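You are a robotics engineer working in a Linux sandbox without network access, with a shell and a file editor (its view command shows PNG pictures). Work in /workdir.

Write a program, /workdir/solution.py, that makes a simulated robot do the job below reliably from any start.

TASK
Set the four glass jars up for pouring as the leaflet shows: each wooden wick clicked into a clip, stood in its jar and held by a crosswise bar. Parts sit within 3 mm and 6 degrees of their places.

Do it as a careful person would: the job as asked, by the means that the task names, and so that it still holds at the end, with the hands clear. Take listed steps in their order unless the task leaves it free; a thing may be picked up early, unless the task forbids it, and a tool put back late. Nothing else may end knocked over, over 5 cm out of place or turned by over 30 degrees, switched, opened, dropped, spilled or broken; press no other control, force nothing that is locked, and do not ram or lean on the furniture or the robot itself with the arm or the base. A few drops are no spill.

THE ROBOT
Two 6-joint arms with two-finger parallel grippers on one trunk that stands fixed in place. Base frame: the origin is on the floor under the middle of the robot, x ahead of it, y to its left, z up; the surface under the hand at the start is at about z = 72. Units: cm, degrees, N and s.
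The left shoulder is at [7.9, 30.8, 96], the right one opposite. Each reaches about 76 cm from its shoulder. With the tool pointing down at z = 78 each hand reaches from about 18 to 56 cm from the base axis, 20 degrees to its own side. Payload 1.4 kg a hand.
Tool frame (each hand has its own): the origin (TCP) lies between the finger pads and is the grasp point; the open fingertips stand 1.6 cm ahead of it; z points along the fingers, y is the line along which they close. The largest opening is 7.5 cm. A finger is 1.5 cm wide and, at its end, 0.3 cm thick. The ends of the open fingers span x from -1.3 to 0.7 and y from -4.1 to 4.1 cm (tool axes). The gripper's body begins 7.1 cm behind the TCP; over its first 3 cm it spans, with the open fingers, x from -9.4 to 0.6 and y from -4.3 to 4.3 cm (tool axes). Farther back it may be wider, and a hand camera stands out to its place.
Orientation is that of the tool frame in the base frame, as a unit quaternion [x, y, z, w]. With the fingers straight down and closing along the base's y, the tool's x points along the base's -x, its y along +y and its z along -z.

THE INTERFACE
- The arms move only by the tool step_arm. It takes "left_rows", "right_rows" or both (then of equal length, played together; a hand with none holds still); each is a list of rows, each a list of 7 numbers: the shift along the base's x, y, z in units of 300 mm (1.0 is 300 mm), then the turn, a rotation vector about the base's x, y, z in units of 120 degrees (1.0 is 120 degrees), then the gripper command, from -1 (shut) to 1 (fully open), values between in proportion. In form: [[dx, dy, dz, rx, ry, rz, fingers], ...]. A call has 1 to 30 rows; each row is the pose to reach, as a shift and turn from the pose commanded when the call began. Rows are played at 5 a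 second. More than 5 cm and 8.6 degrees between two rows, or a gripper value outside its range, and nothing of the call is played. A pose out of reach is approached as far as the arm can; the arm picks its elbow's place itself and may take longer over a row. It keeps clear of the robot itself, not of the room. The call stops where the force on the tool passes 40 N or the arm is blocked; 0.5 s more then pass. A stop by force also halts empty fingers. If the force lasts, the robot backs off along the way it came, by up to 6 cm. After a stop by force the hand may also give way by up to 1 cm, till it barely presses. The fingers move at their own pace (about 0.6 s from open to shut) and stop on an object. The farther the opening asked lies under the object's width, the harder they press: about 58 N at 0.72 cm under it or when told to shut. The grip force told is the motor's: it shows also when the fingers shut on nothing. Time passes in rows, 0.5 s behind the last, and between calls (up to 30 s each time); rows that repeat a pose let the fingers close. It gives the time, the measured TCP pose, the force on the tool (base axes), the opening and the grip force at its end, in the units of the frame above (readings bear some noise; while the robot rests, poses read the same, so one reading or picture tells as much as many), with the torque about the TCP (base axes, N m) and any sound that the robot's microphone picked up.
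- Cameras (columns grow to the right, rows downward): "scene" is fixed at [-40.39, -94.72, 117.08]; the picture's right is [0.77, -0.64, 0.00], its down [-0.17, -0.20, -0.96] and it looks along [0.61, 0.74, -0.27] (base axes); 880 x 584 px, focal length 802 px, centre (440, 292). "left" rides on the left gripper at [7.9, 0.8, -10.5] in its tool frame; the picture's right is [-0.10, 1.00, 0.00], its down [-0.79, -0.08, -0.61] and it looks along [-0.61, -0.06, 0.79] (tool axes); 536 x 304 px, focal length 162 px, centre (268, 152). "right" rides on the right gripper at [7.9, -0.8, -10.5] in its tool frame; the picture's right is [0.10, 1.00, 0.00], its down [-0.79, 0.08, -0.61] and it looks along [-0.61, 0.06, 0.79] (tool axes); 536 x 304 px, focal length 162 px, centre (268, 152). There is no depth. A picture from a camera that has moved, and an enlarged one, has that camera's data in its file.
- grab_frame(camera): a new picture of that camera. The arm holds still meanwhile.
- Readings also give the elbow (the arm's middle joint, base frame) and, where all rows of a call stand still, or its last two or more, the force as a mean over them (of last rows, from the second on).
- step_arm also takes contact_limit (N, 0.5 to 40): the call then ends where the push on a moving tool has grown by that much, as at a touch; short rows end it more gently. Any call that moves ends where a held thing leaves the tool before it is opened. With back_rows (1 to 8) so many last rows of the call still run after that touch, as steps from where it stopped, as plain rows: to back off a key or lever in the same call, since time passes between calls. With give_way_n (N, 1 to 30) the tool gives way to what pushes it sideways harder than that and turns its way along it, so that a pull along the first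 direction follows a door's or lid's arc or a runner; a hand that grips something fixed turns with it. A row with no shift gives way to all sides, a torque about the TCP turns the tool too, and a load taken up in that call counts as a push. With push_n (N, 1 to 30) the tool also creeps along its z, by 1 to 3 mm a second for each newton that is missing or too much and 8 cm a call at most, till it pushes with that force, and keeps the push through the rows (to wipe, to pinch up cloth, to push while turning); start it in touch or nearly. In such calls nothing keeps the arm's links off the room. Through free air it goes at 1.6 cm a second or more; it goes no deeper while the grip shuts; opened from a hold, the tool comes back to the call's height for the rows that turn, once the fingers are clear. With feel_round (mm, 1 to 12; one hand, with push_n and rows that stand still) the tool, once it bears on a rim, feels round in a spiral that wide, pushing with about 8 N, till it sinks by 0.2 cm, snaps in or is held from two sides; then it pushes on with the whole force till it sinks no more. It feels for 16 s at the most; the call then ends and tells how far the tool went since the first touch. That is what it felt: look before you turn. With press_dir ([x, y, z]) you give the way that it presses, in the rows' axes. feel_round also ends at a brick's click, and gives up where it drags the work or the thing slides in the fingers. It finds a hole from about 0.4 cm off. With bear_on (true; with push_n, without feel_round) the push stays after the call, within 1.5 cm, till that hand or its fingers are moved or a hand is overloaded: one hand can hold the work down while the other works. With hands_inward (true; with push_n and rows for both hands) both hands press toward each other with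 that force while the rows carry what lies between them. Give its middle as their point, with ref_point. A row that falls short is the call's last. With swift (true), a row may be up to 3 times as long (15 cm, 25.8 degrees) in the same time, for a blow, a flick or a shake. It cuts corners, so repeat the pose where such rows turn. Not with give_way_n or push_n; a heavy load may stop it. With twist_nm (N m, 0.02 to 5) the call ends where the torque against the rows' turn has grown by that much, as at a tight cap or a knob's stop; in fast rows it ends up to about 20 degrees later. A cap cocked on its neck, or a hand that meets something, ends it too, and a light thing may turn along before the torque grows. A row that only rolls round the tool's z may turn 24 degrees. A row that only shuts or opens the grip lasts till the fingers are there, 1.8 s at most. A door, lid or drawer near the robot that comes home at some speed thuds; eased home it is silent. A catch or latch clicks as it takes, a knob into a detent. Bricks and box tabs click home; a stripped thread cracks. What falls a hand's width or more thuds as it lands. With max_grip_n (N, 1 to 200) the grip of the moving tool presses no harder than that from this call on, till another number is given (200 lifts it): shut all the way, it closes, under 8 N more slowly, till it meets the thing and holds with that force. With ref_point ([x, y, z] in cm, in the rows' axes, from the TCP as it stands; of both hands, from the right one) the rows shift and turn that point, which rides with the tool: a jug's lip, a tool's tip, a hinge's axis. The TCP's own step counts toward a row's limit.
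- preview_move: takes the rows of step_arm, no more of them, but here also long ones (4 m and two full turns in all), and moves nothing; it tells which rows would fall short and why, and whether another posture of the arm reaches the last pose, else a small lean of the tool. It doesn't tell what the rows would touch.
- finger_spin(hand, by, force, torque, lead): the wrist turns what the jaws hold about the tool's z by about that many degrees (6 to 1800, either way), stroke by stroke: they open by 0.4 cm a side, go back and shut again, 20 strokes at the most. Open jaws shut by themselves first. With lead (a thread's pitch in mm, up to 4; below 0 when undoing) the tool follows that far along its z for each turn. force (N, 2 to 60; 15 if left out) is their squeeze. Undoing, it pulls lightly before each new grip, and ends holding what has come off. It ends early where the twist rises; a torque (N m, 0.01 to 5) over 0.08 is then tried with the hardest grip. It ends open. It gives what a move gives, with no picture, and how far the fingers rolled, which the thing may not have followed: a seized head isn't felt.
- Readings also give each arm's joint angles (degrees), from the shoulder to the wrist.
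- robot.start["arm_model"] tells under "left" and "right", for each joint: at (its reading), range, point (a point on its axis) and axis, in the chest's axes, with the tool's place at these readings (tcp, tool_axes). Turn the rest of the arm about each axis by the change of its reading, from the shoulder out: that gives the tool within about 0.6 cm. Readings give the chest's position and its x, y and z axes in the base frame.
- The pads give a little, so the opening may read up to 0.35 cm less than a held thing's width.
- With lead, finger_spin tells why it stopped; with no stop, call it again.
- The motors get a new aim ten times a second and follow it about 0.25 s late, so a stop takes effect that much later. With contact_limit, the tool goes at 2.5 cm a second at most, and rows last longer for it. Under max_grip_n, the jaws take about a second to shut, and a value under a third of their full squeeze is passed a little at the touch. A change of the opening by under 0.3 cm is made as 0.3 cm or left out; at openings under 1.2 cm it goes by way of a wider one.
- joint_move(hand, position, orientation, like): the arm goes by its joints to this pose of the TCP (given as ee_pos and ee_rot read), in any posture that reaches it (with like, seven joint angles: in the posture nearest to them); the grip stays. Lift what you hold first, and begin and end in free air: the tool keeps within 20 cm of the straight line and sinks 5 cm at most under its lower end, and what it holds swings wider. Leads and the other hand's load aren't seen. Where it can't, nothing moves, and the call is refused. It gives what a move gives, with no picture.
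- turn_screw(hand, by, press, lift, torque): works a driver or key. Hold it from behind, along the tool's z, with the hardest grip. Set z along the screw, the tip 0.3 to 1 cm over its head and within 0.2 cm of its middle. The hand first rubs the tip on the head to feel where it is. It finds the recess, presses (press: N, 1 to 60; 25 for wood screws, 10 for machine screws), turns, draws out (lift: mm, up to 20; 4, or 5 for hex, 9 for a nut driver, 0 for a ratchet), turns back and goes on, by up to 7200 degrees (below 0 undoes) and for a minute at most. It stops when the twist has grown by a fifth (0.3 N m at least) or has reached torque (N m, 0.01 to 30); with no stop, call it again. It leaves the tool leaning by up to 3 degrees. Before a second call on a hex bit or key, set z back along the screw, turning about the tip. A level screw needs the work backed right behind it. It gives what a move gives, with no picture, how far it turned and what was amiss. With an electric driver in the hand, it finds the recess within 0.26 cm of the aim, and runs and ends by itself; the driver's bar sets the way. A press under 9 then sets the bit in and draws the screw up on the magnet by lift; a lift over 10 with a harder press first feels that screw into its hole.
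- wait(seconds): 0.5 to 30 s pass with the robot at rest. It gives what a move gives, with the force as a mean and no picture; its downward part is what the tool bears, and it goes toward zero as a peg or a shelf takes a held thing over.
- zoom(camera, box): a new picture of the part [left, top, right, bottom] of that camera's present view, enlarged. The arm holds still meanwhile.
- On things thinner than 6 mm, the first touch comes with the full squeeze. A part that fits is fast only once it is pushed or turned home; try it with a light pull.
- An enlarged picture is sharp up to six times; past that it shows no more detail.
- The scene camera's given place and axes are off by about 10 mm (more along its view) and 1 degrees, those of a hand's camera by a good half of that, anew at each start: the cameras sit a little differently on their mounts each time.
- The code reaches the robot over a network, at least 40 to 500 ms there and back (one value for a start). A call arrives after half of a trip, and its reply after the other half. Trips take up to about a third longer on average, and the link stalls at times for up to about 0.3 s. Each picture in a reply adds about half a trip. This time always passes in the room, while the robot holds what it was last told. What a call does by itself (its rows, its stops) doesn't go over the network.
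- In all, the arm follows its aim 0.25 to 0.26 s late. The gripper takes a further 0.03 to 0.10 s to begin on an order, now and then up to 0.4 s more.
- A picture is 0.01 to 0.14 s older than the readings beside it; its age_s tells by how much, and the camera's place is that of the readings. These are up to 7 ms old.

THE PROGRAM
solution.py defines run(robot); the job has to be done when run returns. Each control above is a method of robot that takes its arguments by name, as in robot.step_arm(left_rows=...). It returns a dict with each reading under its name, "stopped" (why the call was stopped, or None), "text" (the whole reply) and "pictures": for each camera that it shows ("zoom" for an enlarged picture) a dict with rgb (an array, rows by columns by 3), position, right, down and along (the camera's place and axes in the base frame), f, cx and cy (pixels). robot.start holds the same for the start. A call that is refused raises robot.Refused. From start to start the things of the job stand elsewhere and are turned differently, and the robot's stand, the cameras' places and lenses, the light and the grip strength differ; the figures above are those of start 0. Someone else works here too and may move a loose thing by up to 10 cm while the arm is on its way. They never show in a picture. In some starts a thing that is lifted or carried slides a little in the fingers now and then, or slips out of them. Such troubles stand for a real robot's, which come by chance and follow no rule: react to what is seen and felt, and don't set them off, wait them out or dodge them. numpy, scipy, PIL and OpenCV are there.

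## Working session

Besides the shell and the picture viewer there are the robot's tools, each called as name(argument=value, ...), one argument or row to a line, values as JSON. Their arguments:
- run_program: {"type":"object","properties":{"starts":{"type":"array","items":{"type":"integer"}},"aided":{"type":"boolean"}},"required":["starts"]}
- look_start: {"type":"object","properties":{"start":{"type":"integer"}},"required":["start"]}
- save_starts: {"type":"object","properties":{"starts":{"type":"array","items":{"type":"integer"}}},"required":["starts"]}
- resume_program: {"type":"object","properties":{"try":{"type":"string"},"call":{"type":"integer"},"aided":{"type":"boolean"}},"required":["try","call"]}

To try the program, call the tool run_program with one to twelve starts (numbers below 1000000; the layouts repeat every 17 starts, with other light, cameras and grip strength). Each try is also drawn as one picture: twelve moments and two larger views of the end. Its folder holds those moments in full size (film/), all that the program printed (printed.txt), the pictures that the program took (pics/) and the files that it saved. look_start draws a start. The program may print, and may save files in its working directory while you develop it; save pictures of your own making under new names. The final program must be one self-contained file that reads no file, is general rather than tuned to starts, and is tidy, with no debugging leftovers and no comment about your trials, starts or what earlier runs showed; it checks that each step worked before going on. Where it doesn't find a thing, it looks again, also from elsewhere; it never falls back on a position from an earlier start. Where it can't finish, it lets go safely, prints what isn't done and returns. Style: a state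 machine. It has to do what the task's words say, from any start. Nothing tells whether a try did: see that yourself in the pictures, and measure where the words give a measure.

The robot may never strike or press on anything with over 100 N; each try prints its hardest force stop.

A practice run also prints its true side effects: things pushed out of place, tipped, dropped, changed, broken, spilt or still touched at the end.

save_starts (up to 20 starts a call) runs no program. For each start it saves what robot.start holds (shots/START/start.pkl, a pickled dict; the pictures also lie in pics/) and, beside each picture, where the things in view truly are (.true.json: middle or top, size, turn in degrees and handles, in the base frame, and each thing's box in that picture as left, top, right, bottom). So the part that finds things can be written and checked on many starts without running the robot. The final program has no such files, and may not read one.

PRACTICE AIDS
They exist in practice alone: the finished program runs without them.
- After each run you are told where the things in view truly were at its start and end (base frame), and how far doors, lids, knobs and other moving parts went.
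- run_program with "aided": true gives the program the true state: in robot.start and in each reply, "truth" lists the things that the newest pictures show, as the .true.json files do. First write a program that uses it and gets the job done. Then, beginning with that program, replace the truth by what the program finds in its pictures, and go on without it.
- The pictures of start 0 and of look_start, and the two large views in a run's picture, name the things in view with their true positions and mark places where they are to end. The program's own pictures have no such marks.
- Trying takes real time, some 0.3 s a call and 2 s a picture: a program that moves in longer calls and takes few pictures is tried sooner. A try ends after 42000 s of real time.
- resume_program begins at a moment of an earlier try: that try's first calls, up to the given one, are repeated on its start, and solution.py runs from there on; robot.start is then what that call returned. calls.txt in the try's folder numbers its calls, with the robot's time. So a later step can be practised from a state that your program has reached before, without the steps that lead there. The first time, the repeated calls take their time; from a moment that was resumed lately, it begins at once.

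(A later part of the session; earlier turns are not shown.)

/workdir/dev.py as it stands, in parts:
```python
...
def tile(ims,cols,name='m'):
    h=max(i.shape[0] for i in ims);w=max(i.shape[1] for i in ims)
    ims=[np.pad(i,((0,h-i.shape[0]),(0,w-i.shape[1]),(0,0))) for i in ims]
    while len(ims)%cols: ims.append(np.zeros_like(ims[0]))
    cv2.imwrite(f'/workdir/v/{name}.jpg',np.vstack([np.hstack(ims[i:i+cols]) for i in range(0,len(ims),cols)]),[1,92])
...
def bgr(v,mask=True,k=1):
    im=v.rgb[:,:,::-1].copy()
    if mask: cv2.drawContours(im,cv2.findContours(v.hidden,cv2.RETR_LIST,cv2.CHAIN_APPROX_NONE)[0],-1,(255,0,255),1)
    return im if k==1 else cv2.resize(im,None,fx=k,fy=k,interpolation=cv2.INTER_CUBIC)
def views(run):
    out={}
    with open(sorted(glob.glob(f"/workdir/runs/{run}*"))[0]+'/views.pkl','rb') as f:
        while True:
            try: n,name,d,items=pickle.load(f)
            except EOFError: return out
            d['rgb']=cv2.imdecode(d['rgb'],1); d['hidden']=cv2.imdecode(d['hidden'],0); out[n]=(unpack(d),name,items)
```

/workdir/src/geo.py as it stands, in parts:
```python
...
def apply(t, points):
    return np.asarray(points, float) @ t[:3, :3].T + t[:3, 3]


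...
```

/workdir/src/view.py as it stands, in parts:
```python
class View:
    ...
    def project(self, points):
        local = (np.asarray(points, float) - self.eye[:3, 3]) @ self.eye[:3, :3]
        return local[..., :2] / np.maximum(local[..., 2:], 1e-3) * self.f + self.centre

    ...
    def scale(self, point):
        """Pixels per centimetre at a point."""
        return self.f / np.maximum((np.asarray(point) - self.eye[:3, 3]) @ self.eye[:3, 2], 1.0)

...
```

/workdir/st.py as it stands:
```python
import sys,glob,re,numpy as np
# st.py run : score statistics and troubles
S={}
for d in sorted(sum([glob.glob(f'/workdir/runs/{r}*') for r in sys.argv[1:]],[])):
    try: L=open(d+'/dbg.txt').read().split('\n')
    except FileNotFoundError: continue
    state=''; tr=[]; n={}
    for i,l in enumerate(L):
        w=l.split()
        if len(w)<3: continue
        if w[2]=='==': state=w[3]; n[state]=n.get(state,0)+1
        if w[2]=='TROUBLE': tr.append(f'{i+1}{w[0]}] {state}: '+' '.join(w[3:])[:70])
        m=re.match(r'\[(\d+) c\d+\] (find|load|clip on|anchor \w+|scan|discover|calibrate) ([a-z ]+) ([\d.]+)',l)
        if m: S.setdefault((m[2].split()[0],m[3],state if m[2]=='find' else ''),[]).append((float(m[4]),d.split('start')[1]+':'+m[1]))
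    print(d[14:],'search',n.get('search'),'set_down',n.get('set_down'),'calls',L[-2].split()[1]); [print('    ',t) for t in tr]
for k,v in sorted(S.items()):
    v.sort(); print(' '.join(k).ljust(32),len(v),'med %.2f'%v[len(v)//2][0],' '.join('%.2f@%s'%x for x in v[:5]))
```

```bash
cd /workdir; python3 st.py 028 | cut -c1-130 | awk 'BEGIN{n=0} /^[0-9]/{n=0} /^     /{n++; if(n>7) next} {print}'
```

```text
028_start37 search 40 set_down 4 calls c1036]
     884[286] fetch: a bar is not where it was
     920[297] fetch: a bar is not where it was
     955[308] fetch: a bar is not where it was
     987[319] fetch: a bar is not where it was
     1049[336] install: the jig is not seen where it was
     1071[342] install: the jig is not seen where it was
     1110[354] fetch: a clipped wick is not where it was
028_start38 search 5 set_down 3 calls c755]
028_start40 search 18 set_down 1 calls c2162]
     521[172] click: a clip is not where it was
     574[189] fetch: a wick is not where it was
     752[238] click: the wick did not click
     1105[339] click: the wick did not click
     1268[382] click: the wick did not click
     1434[426] click: the wick did not click
     1577[464] click: the wick did not click
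028_start43 search 18 set_down 41 calls c1352]
     378[125] click: a clip is not where it was
     456[142] fetch: a clipped wick is not where it was
     515[155] fetch: a wick is not where it was
     560[165] fetch: a wick is not where it was
     654[186] fetch: a wick is not where it was
     687[196] fetch: a wick is not where it was
     734[207] fetch: a wick is not where it was
anchor jig                       307 med 0.72 0.48@37:342 0.51@37:336 0.52@37:340 0.54@37:338 0.56@37:344
anchor mat                       370 med 0.65 0.22@37:282 0.24@37:281 0.36@37:279 0.40@37:330 0.41@37:625
calibrate left                   4 med 0.79 0.76@43:0 0.78@38:0 0.79@37:0 0.82@40:0
calibrate right                  4 med 0.76 0.70@40:1 0.75@37:1 0.76@38:1 0.80@43:1
clip clipped wick                15 med 0.69 0.62@37:257 0.63@40:277 0.67@38:171 0.68@38:128 0.68@40:264
clip wick                        32 med 0.24 0.18@40:467 0.19@40:241 0.20@37:99 0.21@40:512 0.21@40:556
discover jig                     4 med 0.78 0.71@43:1 0.76@40:1 0.78@37:1 0.82@38:1
discover mat                     4 med 0.69 0.61@40:2 0.65@37:2 0.69@38:2 0.71@43:2
find bar fetch                   45 med 0.74 0.20@37:626 0.31@37:286 0.34@37:319 0.35@37:308 0.43@37:297
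find bar inspect                 8 med 0.72 0.63@38:340 0.66@37:624 0.67@38:323 0.69@38:359 0.72@37:654
find bar review                  8 med 0.71 0.65@38:368 0.66@37:657 0.69@38:365 0.70@38:371 0.71@40:1094
find bar search                  6 med 0.40 0.24@37:628 0.26@37:299 0.32@37:310 0.40@37:321 0.42@37:288
find bar set_down                3 med 0.74 0.69@38:303 0.74@37:352 0.75@37:284
find clip click                  756 med 0.70 0.17@40:172 0.17@43:125 0.54@40:894 0.55@40:810 0.55@40:854
find clip fetch                  97 med 0.79 0.58@43:317 0.60@43:316 0.66@43:314 0.66@43:315 0.67@43:328
find clip set_down               41 med 0.76 0.68@43:324 0.72@43:336 0.73@43:347 0.73@43:543 0.74@43:460
find clipped wick fetch          18 med 0.75 0.28@37:354 0.42@43:142 0.70@37:166 0.72@37:120 0.73@37:122
find clipped wick inspect        18 med 0.62 0.54@37:623 0.56@37:653 0.56@38:339 0.57@38:322 0.57@38:358
find clipped wick install        9 med 0.64 0.20@37:341 0.62@38:330 0.63@37:613 0.63@38:311 0.64@38:347
find clipped wick review         8 med 0.57 0.52@38:367 0.55@38:364 0.56@37:656 0.56@37:659 0.57@38:361
find clipped wick search         1 med 0.25 0.25@37:356
find clipped wick set_down       5 med 0.70 0.65@40:271 0.68@38:121 0.70@38:165 0.71@37:118 0.72@37:164
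find jar fetch                   48 med 0.79 0.68@43:21 0.73@38:21 0.73@43:59 0.73@43:60 0.75@43:41
find jar inspect                 16 med 0.80 0.69@43:50 0.70@43:89 0.71@43:69 0.73@37:70 0.73@38:50
find wick fetch                  31 med 0.52 0.30@43:292 0.32@40:989 0.36@43:282 0.37@40:1021 0.37@43:155
find wick search                 13 med 0.46 0.24@40:175 0.25@40:176 0.25@43:128 0.36@43:259 0.37@43:144
load bar                         37 med 0.74 0.63@37:278 0.64@38:328 0.64@38:337 0.64@38:356 0.65@37:651
load clip                        123 med 0.82 0.59@43:318 0.59@43:320 0.60@43:323 0.65@43:537 0.67@43:330
load clipped wick                66 med 0.72 0.63@37:270 0.63@38:262 0.64@37:266 0.64@40:263 0.64@40:270
load jar                         48 med 0.79 0.65@43:48 0.68@37:88 0.68@38:43 0.70@43:87 0.71@37:44
load wick                        115 med 0.58 0.11@43:257 0.21@43:256 0.31@43:223 0.33@40:173 0.34@43:221
scan bar                         200 med 0.73 0.56@37:483 0.57@37:555 0.57@43:192 0.58@37:371 0.58@37:395
scan clip                        123 med 0.63 0.56@37:604 0.56@37:634 0.56@40:1018 0.56@40:965 0.57@37:305
scan clipped wick                4 med 0.64 0.57@43:136 0.58@37:361 0.64@43:136 0.65@37:361
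scan jar                         40 med 0.82 0.74@37:17 0.74@37:36 0.74@37:56 0.75@43:37 0.76@43:17
scan wick                        43 med 0.64 0.56@43:150 0.57@40:184 0.57@40:995 0.57@43:230 0.58@40:1016
```

```bash
cd /workdir && sed -n '340,385p' runs/028_start43/dbg.txt | cut -c1-200; echo; sed -n '486,523p' runs/028_start40/dbg.txt | cut -c1-200; python3 dz.py 2>&1 | tail -2; cat dz.py dm.py
```

```text
[116 c215]   flatten 0.67 0.66 [ 44.9  -12.45  72.8   -0.85   0.16 -47.47] [ 44.9  -12.44  72.8   -0.36   0.16 -47.44]
[117 c215] find clip 0.66 179 [-0.    0.   -0.    0.    0.   -0.07] at [ 44.9  -12.44  72.8   -0.36   0.16 -47.44]
[117 c215] steer 0.03 [-0.02  0.02]
[117 c217]   flatten 0.78 0.66 [ 44.85 -12.48  72.62  -0.62   0.35 -47.83] [ 44.76 -12.36  72.8    0.     0.22 -47.65]
[118 c217] find clip 0.78 129 [-0.05 -0.03 -0.18 -0.26  0.19 -0.39] at [ 44.85 -12.48  72.62  -0.62   0.35 -47.83]
[118 c217] slit [-0.19  0.05  0.07]
[118 c217] slit grounded [-0.31  0.05  0.2 ] seen None
[118 c218]   miss [-0.05 -0.17 -0.01  0.16  0.22  0.07] [ 0. -1. -1.  1. -1.  0.] [0.07 0.09 0.14] [ 4.8 -6.2  0.9]
[118 c219]   flatten 0.67 0.65 [ 44.98 -12.56  72.8   -0.84   0.25 -47.98] [ 44.98 -12.55  72.8   -0.44   0.21 -47.94]
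[119 c219] find clip 0.65 177 [ 0.12 -0.07  0.18  0.18 -0.13 -0.11] at [ 44.98 -12.55  72.8   -0.44   0.21 -47.94]
[119 c219] steer 0.17 [-0.04  0.17]
[119 c220]   trim [-0.04  0.17] [ 0.08 -0.29] [-0.02 -0.02  0.06 -0.46 -0.01 -0.02] -1.48
[119 c221]   trim [0.12 0.02] [0.1  0.12] [ 0.07 -0.03  0.22 -0.35  0.03  0.01] -1.28
[119 c222]   trim [ 0.11 -0.07] [0.   0.23] [-0.06  0.01 -0.01  0.17 -0.03 -0.01] -1.25
[119 c223]   trim [0.09 0.03] [0.09 0.  ] [ 0.05  0.02 -0.06  0.03  0.02  0.01] -1.25
[119 c224]   flatten 0.65 0.64 [ 44.97 -12.59  72.82  -0.84   0.25 -48.01] [ 44.97 -12.59  72.8   -0.45   0.2  -47.97]
[120 c224] find clip 0.64 180 [-0.   -0.04  0.   -0.01 -0.02 -0.03] at [ 44.97 -12.59  72.8   -0.45   0.2  -47.97]
[120 c224] steer 0.08 [0.07 0.03]
[120 c225]   miss [ 0.08 -0.42  0.15 -1.   -0.01 -0.07] [ 0.  1. -1. -1. -1. -1.] [ 0.19 -0.35  0.53] [-2.3  3.  -1. ]
[120 c226]   flatten 0.67 0.66 [ 44.86 -12.55  72.8   -0.74   0.29 -48.02] [ 44.86 -12.55  72.8   -0.33   0.2  -47.95]
[121 c226] find clip 0.66 187 [-0.12  0.05 -0.    0.12  0.    0.02] at [ 44.86 -12.55  72.8   -0.33   0.2  -47.95]
[121 c226] funnel [ 0.7  -0.04  1.45]
[121 c227]   flatten 0.66 0.65 [ 44.86 -12.55  72.79  -0.76   0.28 -48.01] [ 44.86 -12.54  72.8   -0.34   0.19 -47.95]
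[122 c227] find clip 0.65 186 [-0.    0.    0.   -0.01 -0.01  0.  ] at [ 44.86 -12.54  72.8   -0.34   0.19 -47.95]
[122 c227] steer 0.31 [ 0.21 -0.23]
[122 c228]   trim [ 0.21 -0.23] [0.   0.67] [ 0.05 -0.01 -0.12  1.19  0.02 -0.02] -1.45
[122 c229]   trim [-0.16  0.13] [-0.   -0.44] [-0.    0.01 -0.02 -0.42 -0.02 -0.01] -1.47
[122 c230]   flatten 0.65 0.64 [ 44.87 -12.62  72.83  -0.81   0.18 -48.05] [ 44.89 -12.63  72.8   -0.35   0.13 -48.04]
[123 c230] find clip 0.64 172 [ 0.03 -0.09  0.   -0.02 -0.06 -0.1 ] at [ 44.89 -12.63  72.8   -0.35   0.13 -48.04]
[123 c230] steer 0.09 [-0.06  0.07]
[123 c232]   flatten 0.78 0.69 [ 44.78 -12.61  72.64  -0.8    0.29 -49.04] [ 44.7  -12.5   72.8   -0.1    0.27 -48.84]
[124 c232] find clip 0.78 131 [-0.11  0.02 -0.16 -0.46  0.14 -1.  ] at [ 44.78 -12.61  72.64  -0.8    0.29 -49.04]
[124 c232] slit [-0.14  0.05  0.18]
[124 c232] slit grounded [-0.16  0.05  0.2 ] seen None
[124 c238] pressed 28  [ 1.5 -1.2 18.9] [  0.28   4.77   1.17 -14.51  -0.1    0.11]
[124 c241]   miss [-0.05  0.07  0.14 -0.11  0.01  0.03] [ 0. -1. -1.  1. -1. -1.] [ 0.01  0.07 -0.14] [ 2.5 -2.5 -1. ]
[124 c242]   flatten 0.17 0.17 [ 44.39 -12.58  72.63  -3.55   2.94 -50.57] [ 44.38 -12.51  72.8    0.01   0.   -50.21]
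[125 c242] find clip 0.17 177 [-0.4   0.1   0.16  0.81 -0.29 -1.17] at [ 44.38 -12.51  72.8    0.01   0.   -50.21]
[125 c242] TROUBLE a clip is not where it was
[125 c242] == recover 295.4
[125 c244]   miss [-0.05  0.15 -0.05 -0.12 -0.02 -0.01] [ 0. -1. -1.  1.  0.  0.] [ 0.07 -0.   -0.09] [ 0.  -0.9  0. ]
[126 c245] load wick 0.44 110 [-0.15 -0.16  0.02 -0.55  0.57 -0.03] in hand [ 1.21 -0.15 -0.57  0.79  0.38 -0.48] width 0.0
[126 c247]   miss [ 0.03  0.03  0.07 -0.25 -0.02  0.  ] [ 0. -1. -1.  1.  0.  0.] [ 0.01 -0.07 -0.02] [ 3.7 -4.5  0.2]
[126 c247] == resume 303.0
[126 c247] == search 303.0
[126 c247] travel left [27. 42. 98.  0.  0. 30.] height 88.54 q [-29.  -4. 105.  75.  88.   1.]

[164 c307] find clip 0.7 159 [-0.   -0.    0.    0.05 -0.05  0.03] at [46.31 -7.54 72.95  0.67  0.75 51.61]
[164 c307] steer 0.26 [-0.16 -0.2 ]
[164 c308]   trim [-0.16 -0.2 ] [ 0.13 -0.46] [ 0.1  -0.03 -0.03 -0.21 -0.03 -0.02] -1.33
[164 c309]   trim [-0.09 -0.06] [ 0.   -0.21] [-0.01  0.01 -0.04 -0.16  0.01  0.04] -1.35
[164 c310]   flatten 0.69 0.61 [46.33 -7.54 72.98  0.69  0.75 51.48] [46.4  -7.45 72.8   0.36  0.17 51.41]
[165 c310] find clip 0.69 169 [ 0.02 -0.    0.03  0.02  0.   -0.13] at [46.33 -7.54 72.98  0.69  0.75 51.48]
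[165 c310] steer 0.01 [-0. -0.]
[165 c312]   flatten 0.74 0.69 [46.06 -7.39 72.89  0.64  0.75 52.62] [46.1  -7.34 72.8   0.34  0.25 52.52]
[166 c312] find clip 0.74 117 [-0.26  0.15 -0.09 -0.04 -0.01  1.14] at [46.06 -7.39 72.89  0.64  0.75 52.62]
[166 c312] slit [-0.26 -0.05 -0.19]
[166 c312] slit grounded [-0.55 -0.07  0.2 ] seen None
[166 c313]   miss [-0.02  0.21 -0.14 -0.06  0.1   0.09] [ 1. -1. -1.  1. -1. -1.] [ 0.07 -0.   -0.08] [ 1.9  1.5 -0.9]
[166 c314]   flatten 0.7 0.62 [46.08 -7.32 72.97  0.79  0.64 52.87] [46.14 -7.23 72.8   0.38  0.19 52.91]
[167 c314] find clip 0.7 172 [ 0.01  0.07  0.08  0.15 -0.12  0.25] at [46.08 -7.32 72.97  0.79  0.64 52.87]
[167 c314] steer 0.1 [ 0.06 -0.08]
[167 c315]   miss [ 0.03 -0.06 -0.19  0.3   0.05 -0.02] [ 1.  1.  1. -1. -1. -1.] [-0.    0.01  0.11] [2.  0.9 0.6]
[167 c316]   flatten 0.72 0.65 [46.03 -7.28 72.95  0.64  0.76 53.1 ] [46.09 -7.2  72.8   0.36  0.19 53.09]
[168 c316] find clip 0.72 158 [-0.05  0.04 -0.02 -0.14  0.12  0.23] at [46.03 -7.28 72.95  0.64  0.76 53.1 ]
[168 c316] funnel [-0.01 -0.04  1.08]
[168 c317]   flatten 0.71 0.64 [46.03 -7.27 72.94  0.72  0.7  53.09] [46.09 -7.2  72.8   0.36  0.18 53.1 ]
[169 c317] find clip 0.71 160 [ 0.    0.   -0.01  0.07 -0.06 -0.01] at [46.03 -7.27 72.94  0.72  0.7  53.09]
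[169 c317] steer 0.34 [-0.21 -0.27]
[169 c318]   trim [-0.21 -0.27] [ 0.17 -0.6 ] [ 0.2  -0.03 -0.03 -0.31 -0.02 -0.01] -1.5
[169 c319]   trim [-0.13 -0.04] [-0.   -0.26] [ 0.02 -0.01 -0.01 -0.21  0.04 -0.01] -1.52
[169 c320]   flatten 0.69 0.61 [45.89 -7.19 72.99  0.77  0.7  55.38] [45.96 -7.09 72.8   0.26  0.14 55.57]
[170 c320] find clip 0.69 167 [-0.14  0.08  0.05  0.08 -0.03  2.29] at [45.89 -7.19 72.99  0.77  0.7  55.38]
[170 c320] steer 0.04 [0.02 0.03]
[170 c322]   flatten 0.77 0.73 [45.75 -7.13 72.89  0.59  0.82 55.73] [45.78 -7.08 72.8   0.33  0.26 55.65]
[171 c322] find clip 0.73 119 [-0.1   0.12 -0.19 -0.44 -0.44  0.28] at [45.78 -7.08 72.8   0.33  0.26 55.65]
[171 c322] slit [-0.14 -0.06  0.17]
[171 c322] slit grounded [-0.17 -0.06  0.2 ] seen None
[171 c328] pressed 28  [ 1.5  3.  20.1] [ 0.39  3.1   0.56 -8.66 -2.5   0.54]
[171 c331]   miss [ 0.16  0.08  0.04 -0.07 -0.01  0.13] [-1. -1. -1.  1. -1. -1.] [-0.09  0.11 -0.08] [ 1.9  1.7 -0.6]
[171 c332]   flatten 0.18 0.17 [45.26 -6.87 72.85  1.48  3.99 59.12] [45.34 -6.81 72.8   0.02  0.05 59.85]
[172 c332] find clip 0.17 177 [-0.44  0.27 -0.   -0.3  -0.22  4.2 ] at [45.34 -6.81 72.8   0.02  0.05 59.85]
[172 c332] TROUBLE a clip is not where it was
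[172 c332] == recover 380.8
[172 c334]   miss [ 0.    0.03  0.1   0.   -0.01 -0.06] [ 0. -1. -1.  1.  0.  0.] [-0.05 -0.03 -0.08] [-1.4 -0.8 -1.1]
            ~~~~~~~~^^^
IndexError: list index out of range
import sys
from dev import *
# dz.py run list cols k [raw] : enlarged raw debug views
V=views(sys.argv[1]); ns=[]
for a in sys.argv[2].split(','):
    p=[int(x) for x in a.split('-')]; ns+=list(range(p[0],p[-1]+1))
k=float(sys.argv[4]); crop=int(sys.argv[5]) if len(sys.argv)>5 else 0; ims=[]
for n in ns:
    v,name,it=V[n]; im=v.rgb[:,crop:536-crop,::-1]; im=np.clip(im*min(2,200/np.percentile(im,98)),0,255).astype(np.uint8)
    im=cv2.resize(im,None,fx=k,fy=k,interpolation=cv2.INTER_CUBIC); cv2.putText(im,'%d %s'%(n,name),(4,16),0,.5,(0,255,255)); ims.append(im)
tile(ims,int(sys.argv[3]))
import sys,glob,cv2,numpy as np
# dm.py run first last [cols] : montage of debug pictures
d=glob.glob(f'/workdir/runs/{sys.argv[1]}*')[0]; ns=[]
for a in sys.argv[2].split(','):
    p=[int(x) for x in a.split('-')]; ns+=list(range(p[0],p[-1]+1))
cols=int(sys.argv[3]) if len(sys.argv)>3 else 3
ims=[cv2.imread(f'{d}/d{n:03d}.jpg') for n in ns]; ims=[cv2.resize(i,(536,304)) for i in ims if i is not None]
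while len(ims)%cols: ims.append(np.zeros_like(ims[0]))
cv2.imwrite('/workdir/v/m.jpg',np.vstack([np.hstack(ims[i:i+cols]) for i in range(0,len(ims),cols)]),[1,90])
```

```bash
cd /workdir && sed -n '296,340p' runs/028_start43/dbg.txt | grep -v "flatten\|trim" | cut -c1-170; python3 - <<'E'
from dev import *
ims=[]
for run,ns in (('028_start43',(109,113,114,118,124,125)),('028_start40',(158,161,166,171,172,173))):
    V=views(run)
    for n in ns:
        v,name,it=V[n]; im=bgr(v,False)
        if name.startswith('find'):
            c=v.project(apply(it[0][1],0.5*Z)); r=int(2.2*float(v.scale(it[0][1][:3,3])))
            im=cv2.getRectSubPix(im,(2*r,2*r),tuple(map(float,c)))
        else: im=im[:,116:420]
        im=cv2.resize(im,(260,260),interpolation=cv2.INTER_CUBIC); im=np.clip(im*min(2,220/np.percentile(im,99)),0,255).astype(np.uint8); cv2.putText(im,'%d %s'%(n,name),(3,14),0,.5,(0,255,255)); ims.append(im)
tile(ims,6)
E
```

```text
[106 c194] find clip 0.66 176 [ 0.04  0.06 -0.   -0.02  0.06  0.12] at [ 44.86 -12.4   72.8   -0.39   0.18 -46.82]
[106 c194] steer 0.09 [ 0.04 -0.08]
[106 c195]   miss [-0.07 -0.16 -0.71  0.18  0.   -0.13] [ 0.  1.  1. -1.  1.  1.] [ 0.26 -0.17  0.57] [ 3.  -3.1  1.2]
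[107 c196] find clip 0.65 180 [ 0.05  0.1  -0.    0.06 -0.04  0.1 ] at [ 44.92 -12.3   72.8   -0.33   0.14 -46.72]
[107 c196] funnel [ 0.47 -0.04  1.52]
[108 c197] find clip 0.64 181 [ 0.   -0.    0.   -0.01  0.02  0.06] at [ 44.92 -12.31  72.8   -0.34   0.16 -46.66]
[108 c197] steer 0.05 [ 0.03 -0.03]
[109 c199] find clip 0.78 118 [-0.1  -0.07 -0.15 -0.45  0.1  -0.34] at [ 44.81 -12.38  72.65  -0.79   0.26 -47.  ]
[109 c199] slit [-0.33 -0.   -0.49]
[109 c199] slit grounded [-0.9   0.02  0.21] seen None
[109 c200]   miss [ 0.13  0.44 -0.12  0.24  0.1   0.08] [ 0. -1. -1.  1.  0.  0.] [-0.16  0.01 -0.41] [ 5.3 -5.1  0.7]
[110 c201] find clip 0.64 165 [-0.03 -0.15  0.15  0.39 -0.12 -0.  ] at [ 44.78 -12.53  72.8   -0.4    0.14 -47.01]
[110 c201] steer 0.3 [-0.19  0.23]
[111 c205] find clip 0.65 172 [ 0.05  0.03 -0.   -0.01  0.   -0.01] at [ 44.83 -12.49  72.8   -0.4    0.14 -47.02]
[111 c205] steer 0.01 [0.01 0.  ]
[111 c206]   miss [-0.05 -0.31 -0.13 -0.35 -0.02 -0.03] [ 0.  1.  1. -1. -1.  0.] [ 0.2  -0.16  0.47] [ 4.6 -5.9  0.8]
[112 c207] find clip 0.64 178 [-0.    0.05  0.    0.04 -0.    0.08] at [ 44.82 -12.44  72.8   -0.37   0.14 -46.93]
[112 c207] funnel [ 0.44 -0.01  1.41]
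[113 c208] find clip 0.64 178 [ 0.   -0.   -0.   -0.02  0.02 -0.03] at [ 44.83 -12.44  72.8   -0.38   0.16 -46.96]
[113 c208] steer 0.05 [ 0.03 -0.03]
[114 c210] find clip 0.74 126 [ 0.03 -0.08 -0.17 -0.32  0.1  -0.47] at [ 44.86 -12.52  72.63  -0.7    0.27 -47.43]
[114 c210] slit [-0.42  0.04 -0.31]
[114 c210] slit grounded [-0.86  0.05  0.21] seen None
[114 c211]   miss [-0.03 -0.05  0.41 -0.37 -0.25 -0.39] [ 0. -1. -1.  1. -1. -1.] [-0.04  0.03 -0.14] [-4.7  4.9 -2. ]
[115 c212] find clip 0.63 174 [-0.01  0.02  0.17  0.28 -0.07 -0.08] at [ 44.85 -12.51  72.8   -0.42   0.2  -47.51]
[115 c212] steer 0.03 [-0.02  0.02]
[115 c213]   miss [-0.09 -0.37 -0.25 -0.13  0.   -0.22] [ 0.  1.  1. -1.  1.  1.] [ 0.25 -0.11  0.56] [-1.6  0.8 -0.3]
[116 c214] find clip 0.67 178 [ 0.05  0.06 -0.    0.06 -0.05  0.14] at [ 44.9  -12.45  72.8   -0.36   0.15 -47.37]
[116 c214] funnel [0.39 0.04 1.49]bash:  8131 Killed                     python3 - <<'E'
from dev import *
ims=[]
for run,ns in (('028_start43',(109,113,114,118,124,125)),('028_start40',(158,161,166,171,172,173))):
    V=views(run)
    for n in ns:
        v,name,it=V[n]; im=bgr(v,False)
        if name.startswith('find'):
            c=v.project(apply(it[0][1],0.5*Z)); r=int(2.2*float(v.scale(it[0][1][:3,3])))
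            im=cv2.getRectSubPix(im,(2*r,2*r),tuple(map(float,c)))
        else: im=im[:,116:420]
        im=cv2.resize(im,(260,260),interpolation=cv2.INTER_CUBIC); im=np.clip(im*min(2,220/np.percentile(im,99)),0,255).astype(np.uint8); cv2.putText(im,'%d %s'%(n,name),(3,14),0,.5,(0,255,255)); ims.append(im)
tile(ims,6)
E
```

View /workdir/v/m.jpg

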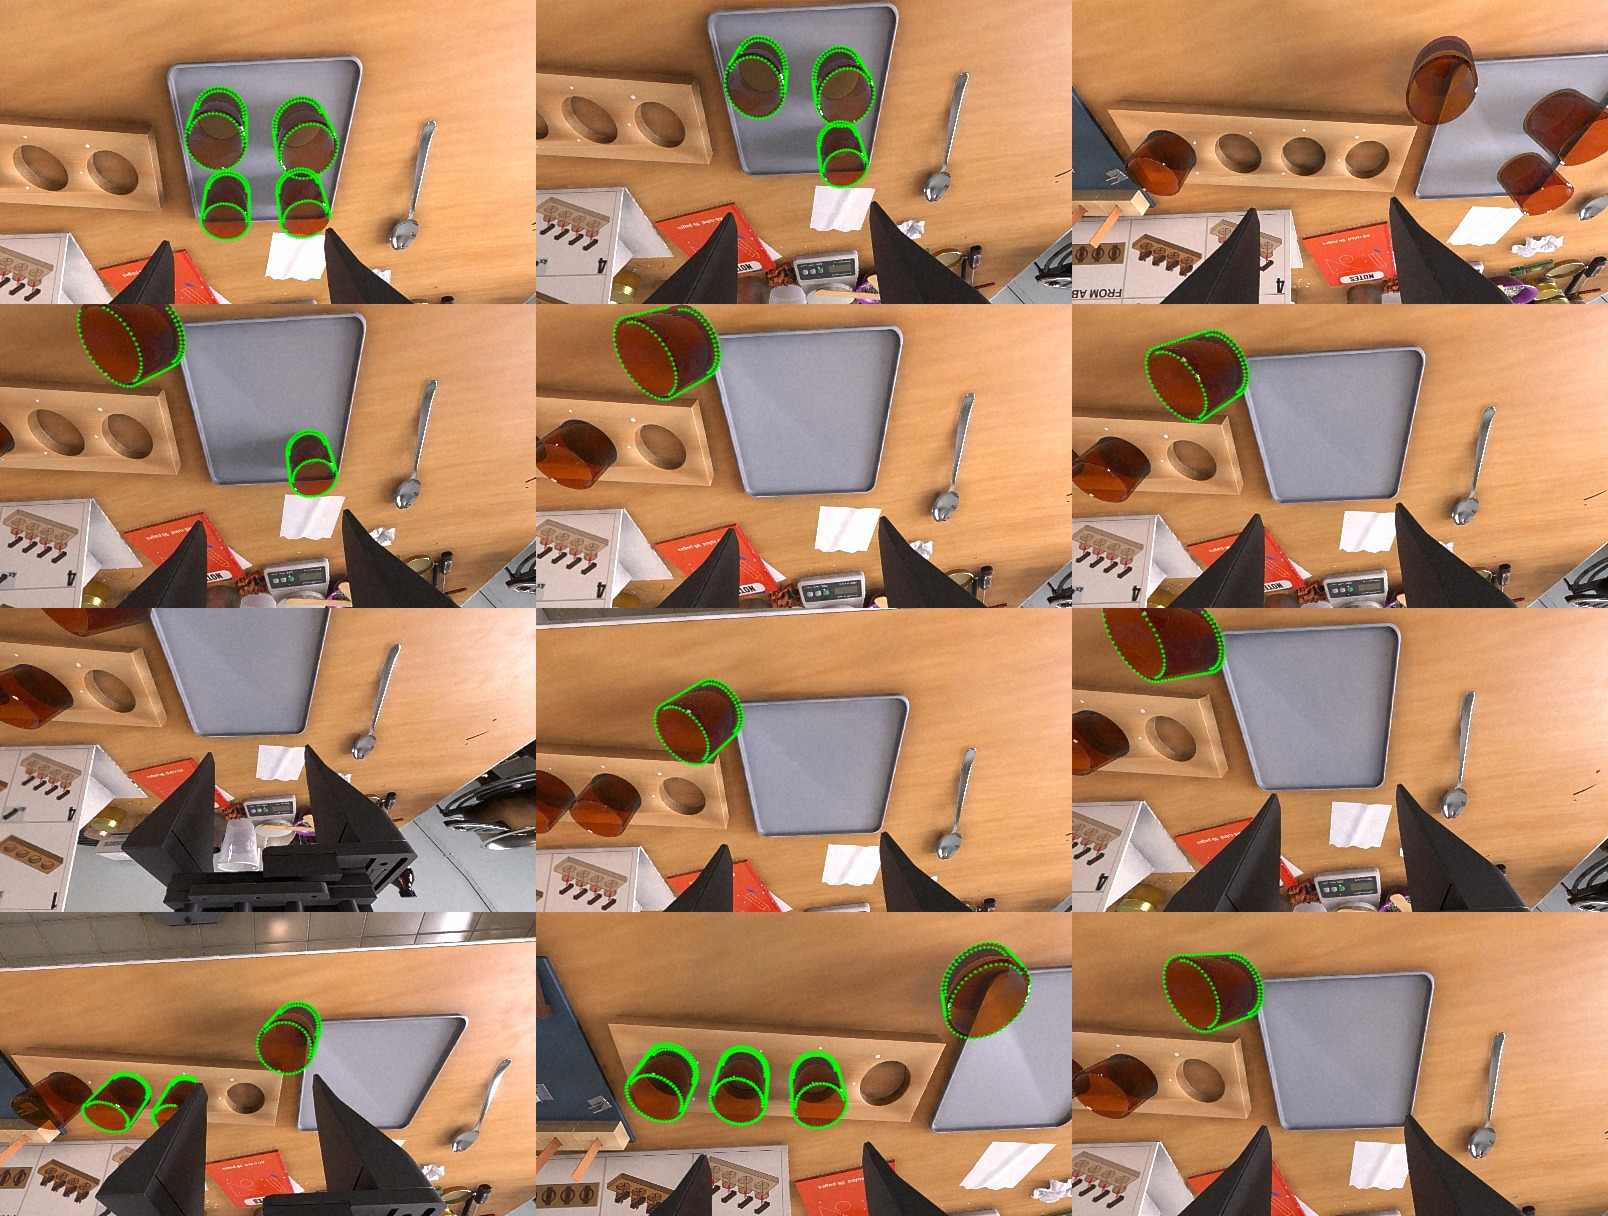

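```bash
cd /workdir && ls && ls src && wc -l src/* && cat dev.py dz.py dm.py
```

```text
__pycache__
an_ident.py
an_ident2.py
an_kin.py
an_kin2.py
an_kin3.py
an_move.py
build.sh
dev.py
dm.py
dz.py
ed.py
f_fing.py
f_fing2.py
f_fing3.py
f_jar.py
f_jig.py
f_jig2.py
f_parts.py
f_rack.py
jar2.py
jar3.py
jar4.py
jar_test.py
lay.py
mont.py
old
ov.py
pics
plan_test.py
runs
scan_test.py
sheet.py
shots
slit_test.py
solution.py
src
st.py
start0
t1.py
t2.py
v
arm.py
dbg.py
geo.py
hand.py
job.py
models.py
scene.py
shape.py
sight.py
t_body.py
t_hyst.py
t_ident.py
t_j4.py
t_kin.py
t_move.py
t_pics.py
t_pics2.py
t_ring.py
t_snap.py
t_survey.py
t_wick.py
view.py
   205 src/arm.py
    30 src/dbg.py
   142 src/geo.py
   107 src/hand.py
   551 src/job.py
   284 src/models.py
   278 src/scene.py
   230 src/shape.py
   198 src/sight.py
    38 src/t_body.py
    17 src/t_hyst.py
    32 src/t_ident.py
    18 src/t_j4.py
    22 src/t_kin.py
    50 src/t_move.py
    39 src/t_pics.py
    29 src/t_pics2.py
    18 src/t_ring.py
    20 src/t_snap.py
    26 src/t_survey.py
    68 src/t_wick.py
    58 src/view.py
  2460 total
import pickle,json,glob,os,sys
def load(*parts):
    for p in parts: exec(compile(open(f'/workdir/src/{p}.py').read(),p,'exec'),globals())
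load('geo','arm','view','shape')
np.set_printoptions(precision=2,suppress=True,linewidth=200)
def pic(path):
    p=json.load(open(path+'.json')); p['rgb']=cv2.imread(path+'.png')[:,:,::-1].copy(); return p
def draw(view,shape,place,im=None,k=2,col=(0,255,0)):
    if im is None: im=cv2.resize(view.rgb[:,:,::-1],None,fx=k,fy=k,interpolation=cv2.INTER_CUBIC)
    _,px,_=traces(view,shape,place)
    for u in px: cv2.circle(im,tuple(int(round(x*16)) for x in (u+.5)*k-.5),14,col,-1,cv2.LINE_AA,4)
    return im
def tile(ims,cols,name='m'):
    h=max(i.shape[0] for i in ims);w=max(i.shape[1] for i in ims)
    ims=[np.pad(i,((0,h-i.shape[0]),(0,w-i.shape[1]),(0,0))) for i in ims]
    while len(ims)%cols: ims.append(np.zeros_like(ims[0]))
    cv2.imwrite(f'/workdir/v/{name}.jpg',np.vstack([np.hstack(ims[i:i+cols]) for i in range(0,len(ims),cols)]),[1,92])
def deg(g): return np.r_[g[:3],np.degrees(g[3:])]
def shapefit(make,p0,items,spread=(2,2,2,5,5,5),rounds=5,reach=3,sp=None):
    """items: list of [views,place]; joint fit of shape parameters and places"""
    from scipy.optimize import least_squares
    p=np.array(p0,float)
    for it in range(rounds):
        sh=make(p); obs=[]
        for i,(views,pl) in enumerate(items):
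            pl=items[i][1]=track(views,sh,pl,spread,(reach,2)).place
            for v in views:
                pts,px,n=traces(v,sh,pl)
                idx=np.array([np.abs(sh.points-q).sum(1).argmin() for q in pts])
                off,st=edges_near(v,px,n,reach,0.8)
                w=(st/(st+.03))**2*np.exp(-.5*(off/(reach*.5))**2); b=w.argmax(1); a=np.arange(len(b))
                obs.append((i,v,idx,px+n*off[a,b][:,None],n,np.sqrt(w[a,b])))
        def res(x):
            s=make(x[:len(p)]).points
            if len(s)!=len(sh.points): raise Exception('count')
            return np.concatenate([np.sum((v.project(apply(moved(items[i][1],x[len(p)+6*i:][:6]),s[idx]))-u)*n,1)*w for i,v,idx,u,n,w in obs]+[(x[:len(p)]-p0)*(sp if sp is not None else 3)]+[x[len(p):]*.5])
        o=least_squares(res,np.r_[p,np.zeros(6*len(items))],loss='soft_l1',f_scale=.4,max_nfev=8)
        p=o.x[:len(p)]
        for i in range(len(items)): items[i][1]=moved(items[i][1],o.x[len(p)+6*i:][:6])
    print('rms',np.std(o.fun).round(2),'p',np.round(p,3).tolist())
    return p
load('models','hand','scene','sight')
def note(*a): pass
def show(*a,**k): pass
def unpack(d):
    v=View(dict(rgb=d['rgb'],right=X,down=Y,along=Z,position=(0,0,0),f=d['f'],cx=d['centre'][0]+.5,cy=d['centre'][1]+.5)); v.eye=d['eye'].copy(); v.hidden=d['hidden'].copy(); return v
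def bgr(v,mask=True,k=1):
    im=v.rgb[:,:,::-1].copy()
    if mask: cv2.drawContours(im,cv2.findContours(v.hidden,cv2.RETR_LIST,cv2.CHAIN_APPROX_NONE)[0],-1,(255,0,255),1)
    return im if k==1 else cv2.resize(im,None,fx=k,fy=k,interpolation=cv2.INTER_CUBIC)
def views(run):
    out={}
    with open(sorted(glob.glob(f"/workdir/runs/{run}*"))[0]+'/views.pkl','rb') as f:
        while True:
            try: n,name,d,items=pickle.load(f)
            except EOFError: return out
            d['rgb']=cv2.imdecode(d['rgb'],1); d['hidden']=cv2.imdecode(d['hidden'],0); out[n]=(unpack(d),name,items)
import sys
from dev import *
# dz.py run list cols k [raw] : enlarged raw debug views
V=views(sys.argv[1]); ns=[]
for a in sys.argv[2].split(','):
    p=[int(x) for x in a.split('-')]; ns+=list(range(p[0],p[-1]+1))
k=float(sys.argv[4]); crop=int(sys.argv[5]) if len(sys.argv)>5 else 0; ims=[]
for n in ns:
    v,name,it=V[n]; im=v.rgb[:,crop:536-crop,::-1]; im=np.clip(im*min(2,200/np.percentile(im,98)),0,255).astype(np.uint8)
    im=cv2.resize(im,None,fx=k,fy=k,interpolation=cv2.INTER_CUBIC); cv2.putText(im,'%d %s'%(n,name),(4,16),0,.5,(0,255,255)); ims.append(im)
tile(ims,int(sys.argv[3]))
import sys,glob,cv2,numpy as np
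# dm.py run first last [cols] : montage of debug pictures
d=glob.glob(f'/workdir/runs/{sys.argv[1]}*')[0]; ns=[]
for a in sys.argv[2].split(','):
    p=[int(x) for x in a.split('-')]; ns+=list(range(p[0],p[-1]+1))
cols=int(sys.argv[3]) if len(sys.argv)>3 else 3
ims=[cv2.imread(f'{d}/d{n:03d}.jpg') for n in ns]; ims=[cv2.resize(i,(536,304)) for i in ims if i is not None]
while len(ims)%cols: ims.append(np.zeros_like(ims[0]))
cv2.imwrite('/workdir/v/m.jpg',np.vstack([np.hstack(ims[i:i+cols]) for i in range(0,len(ims),cols)]),[1,90])
```

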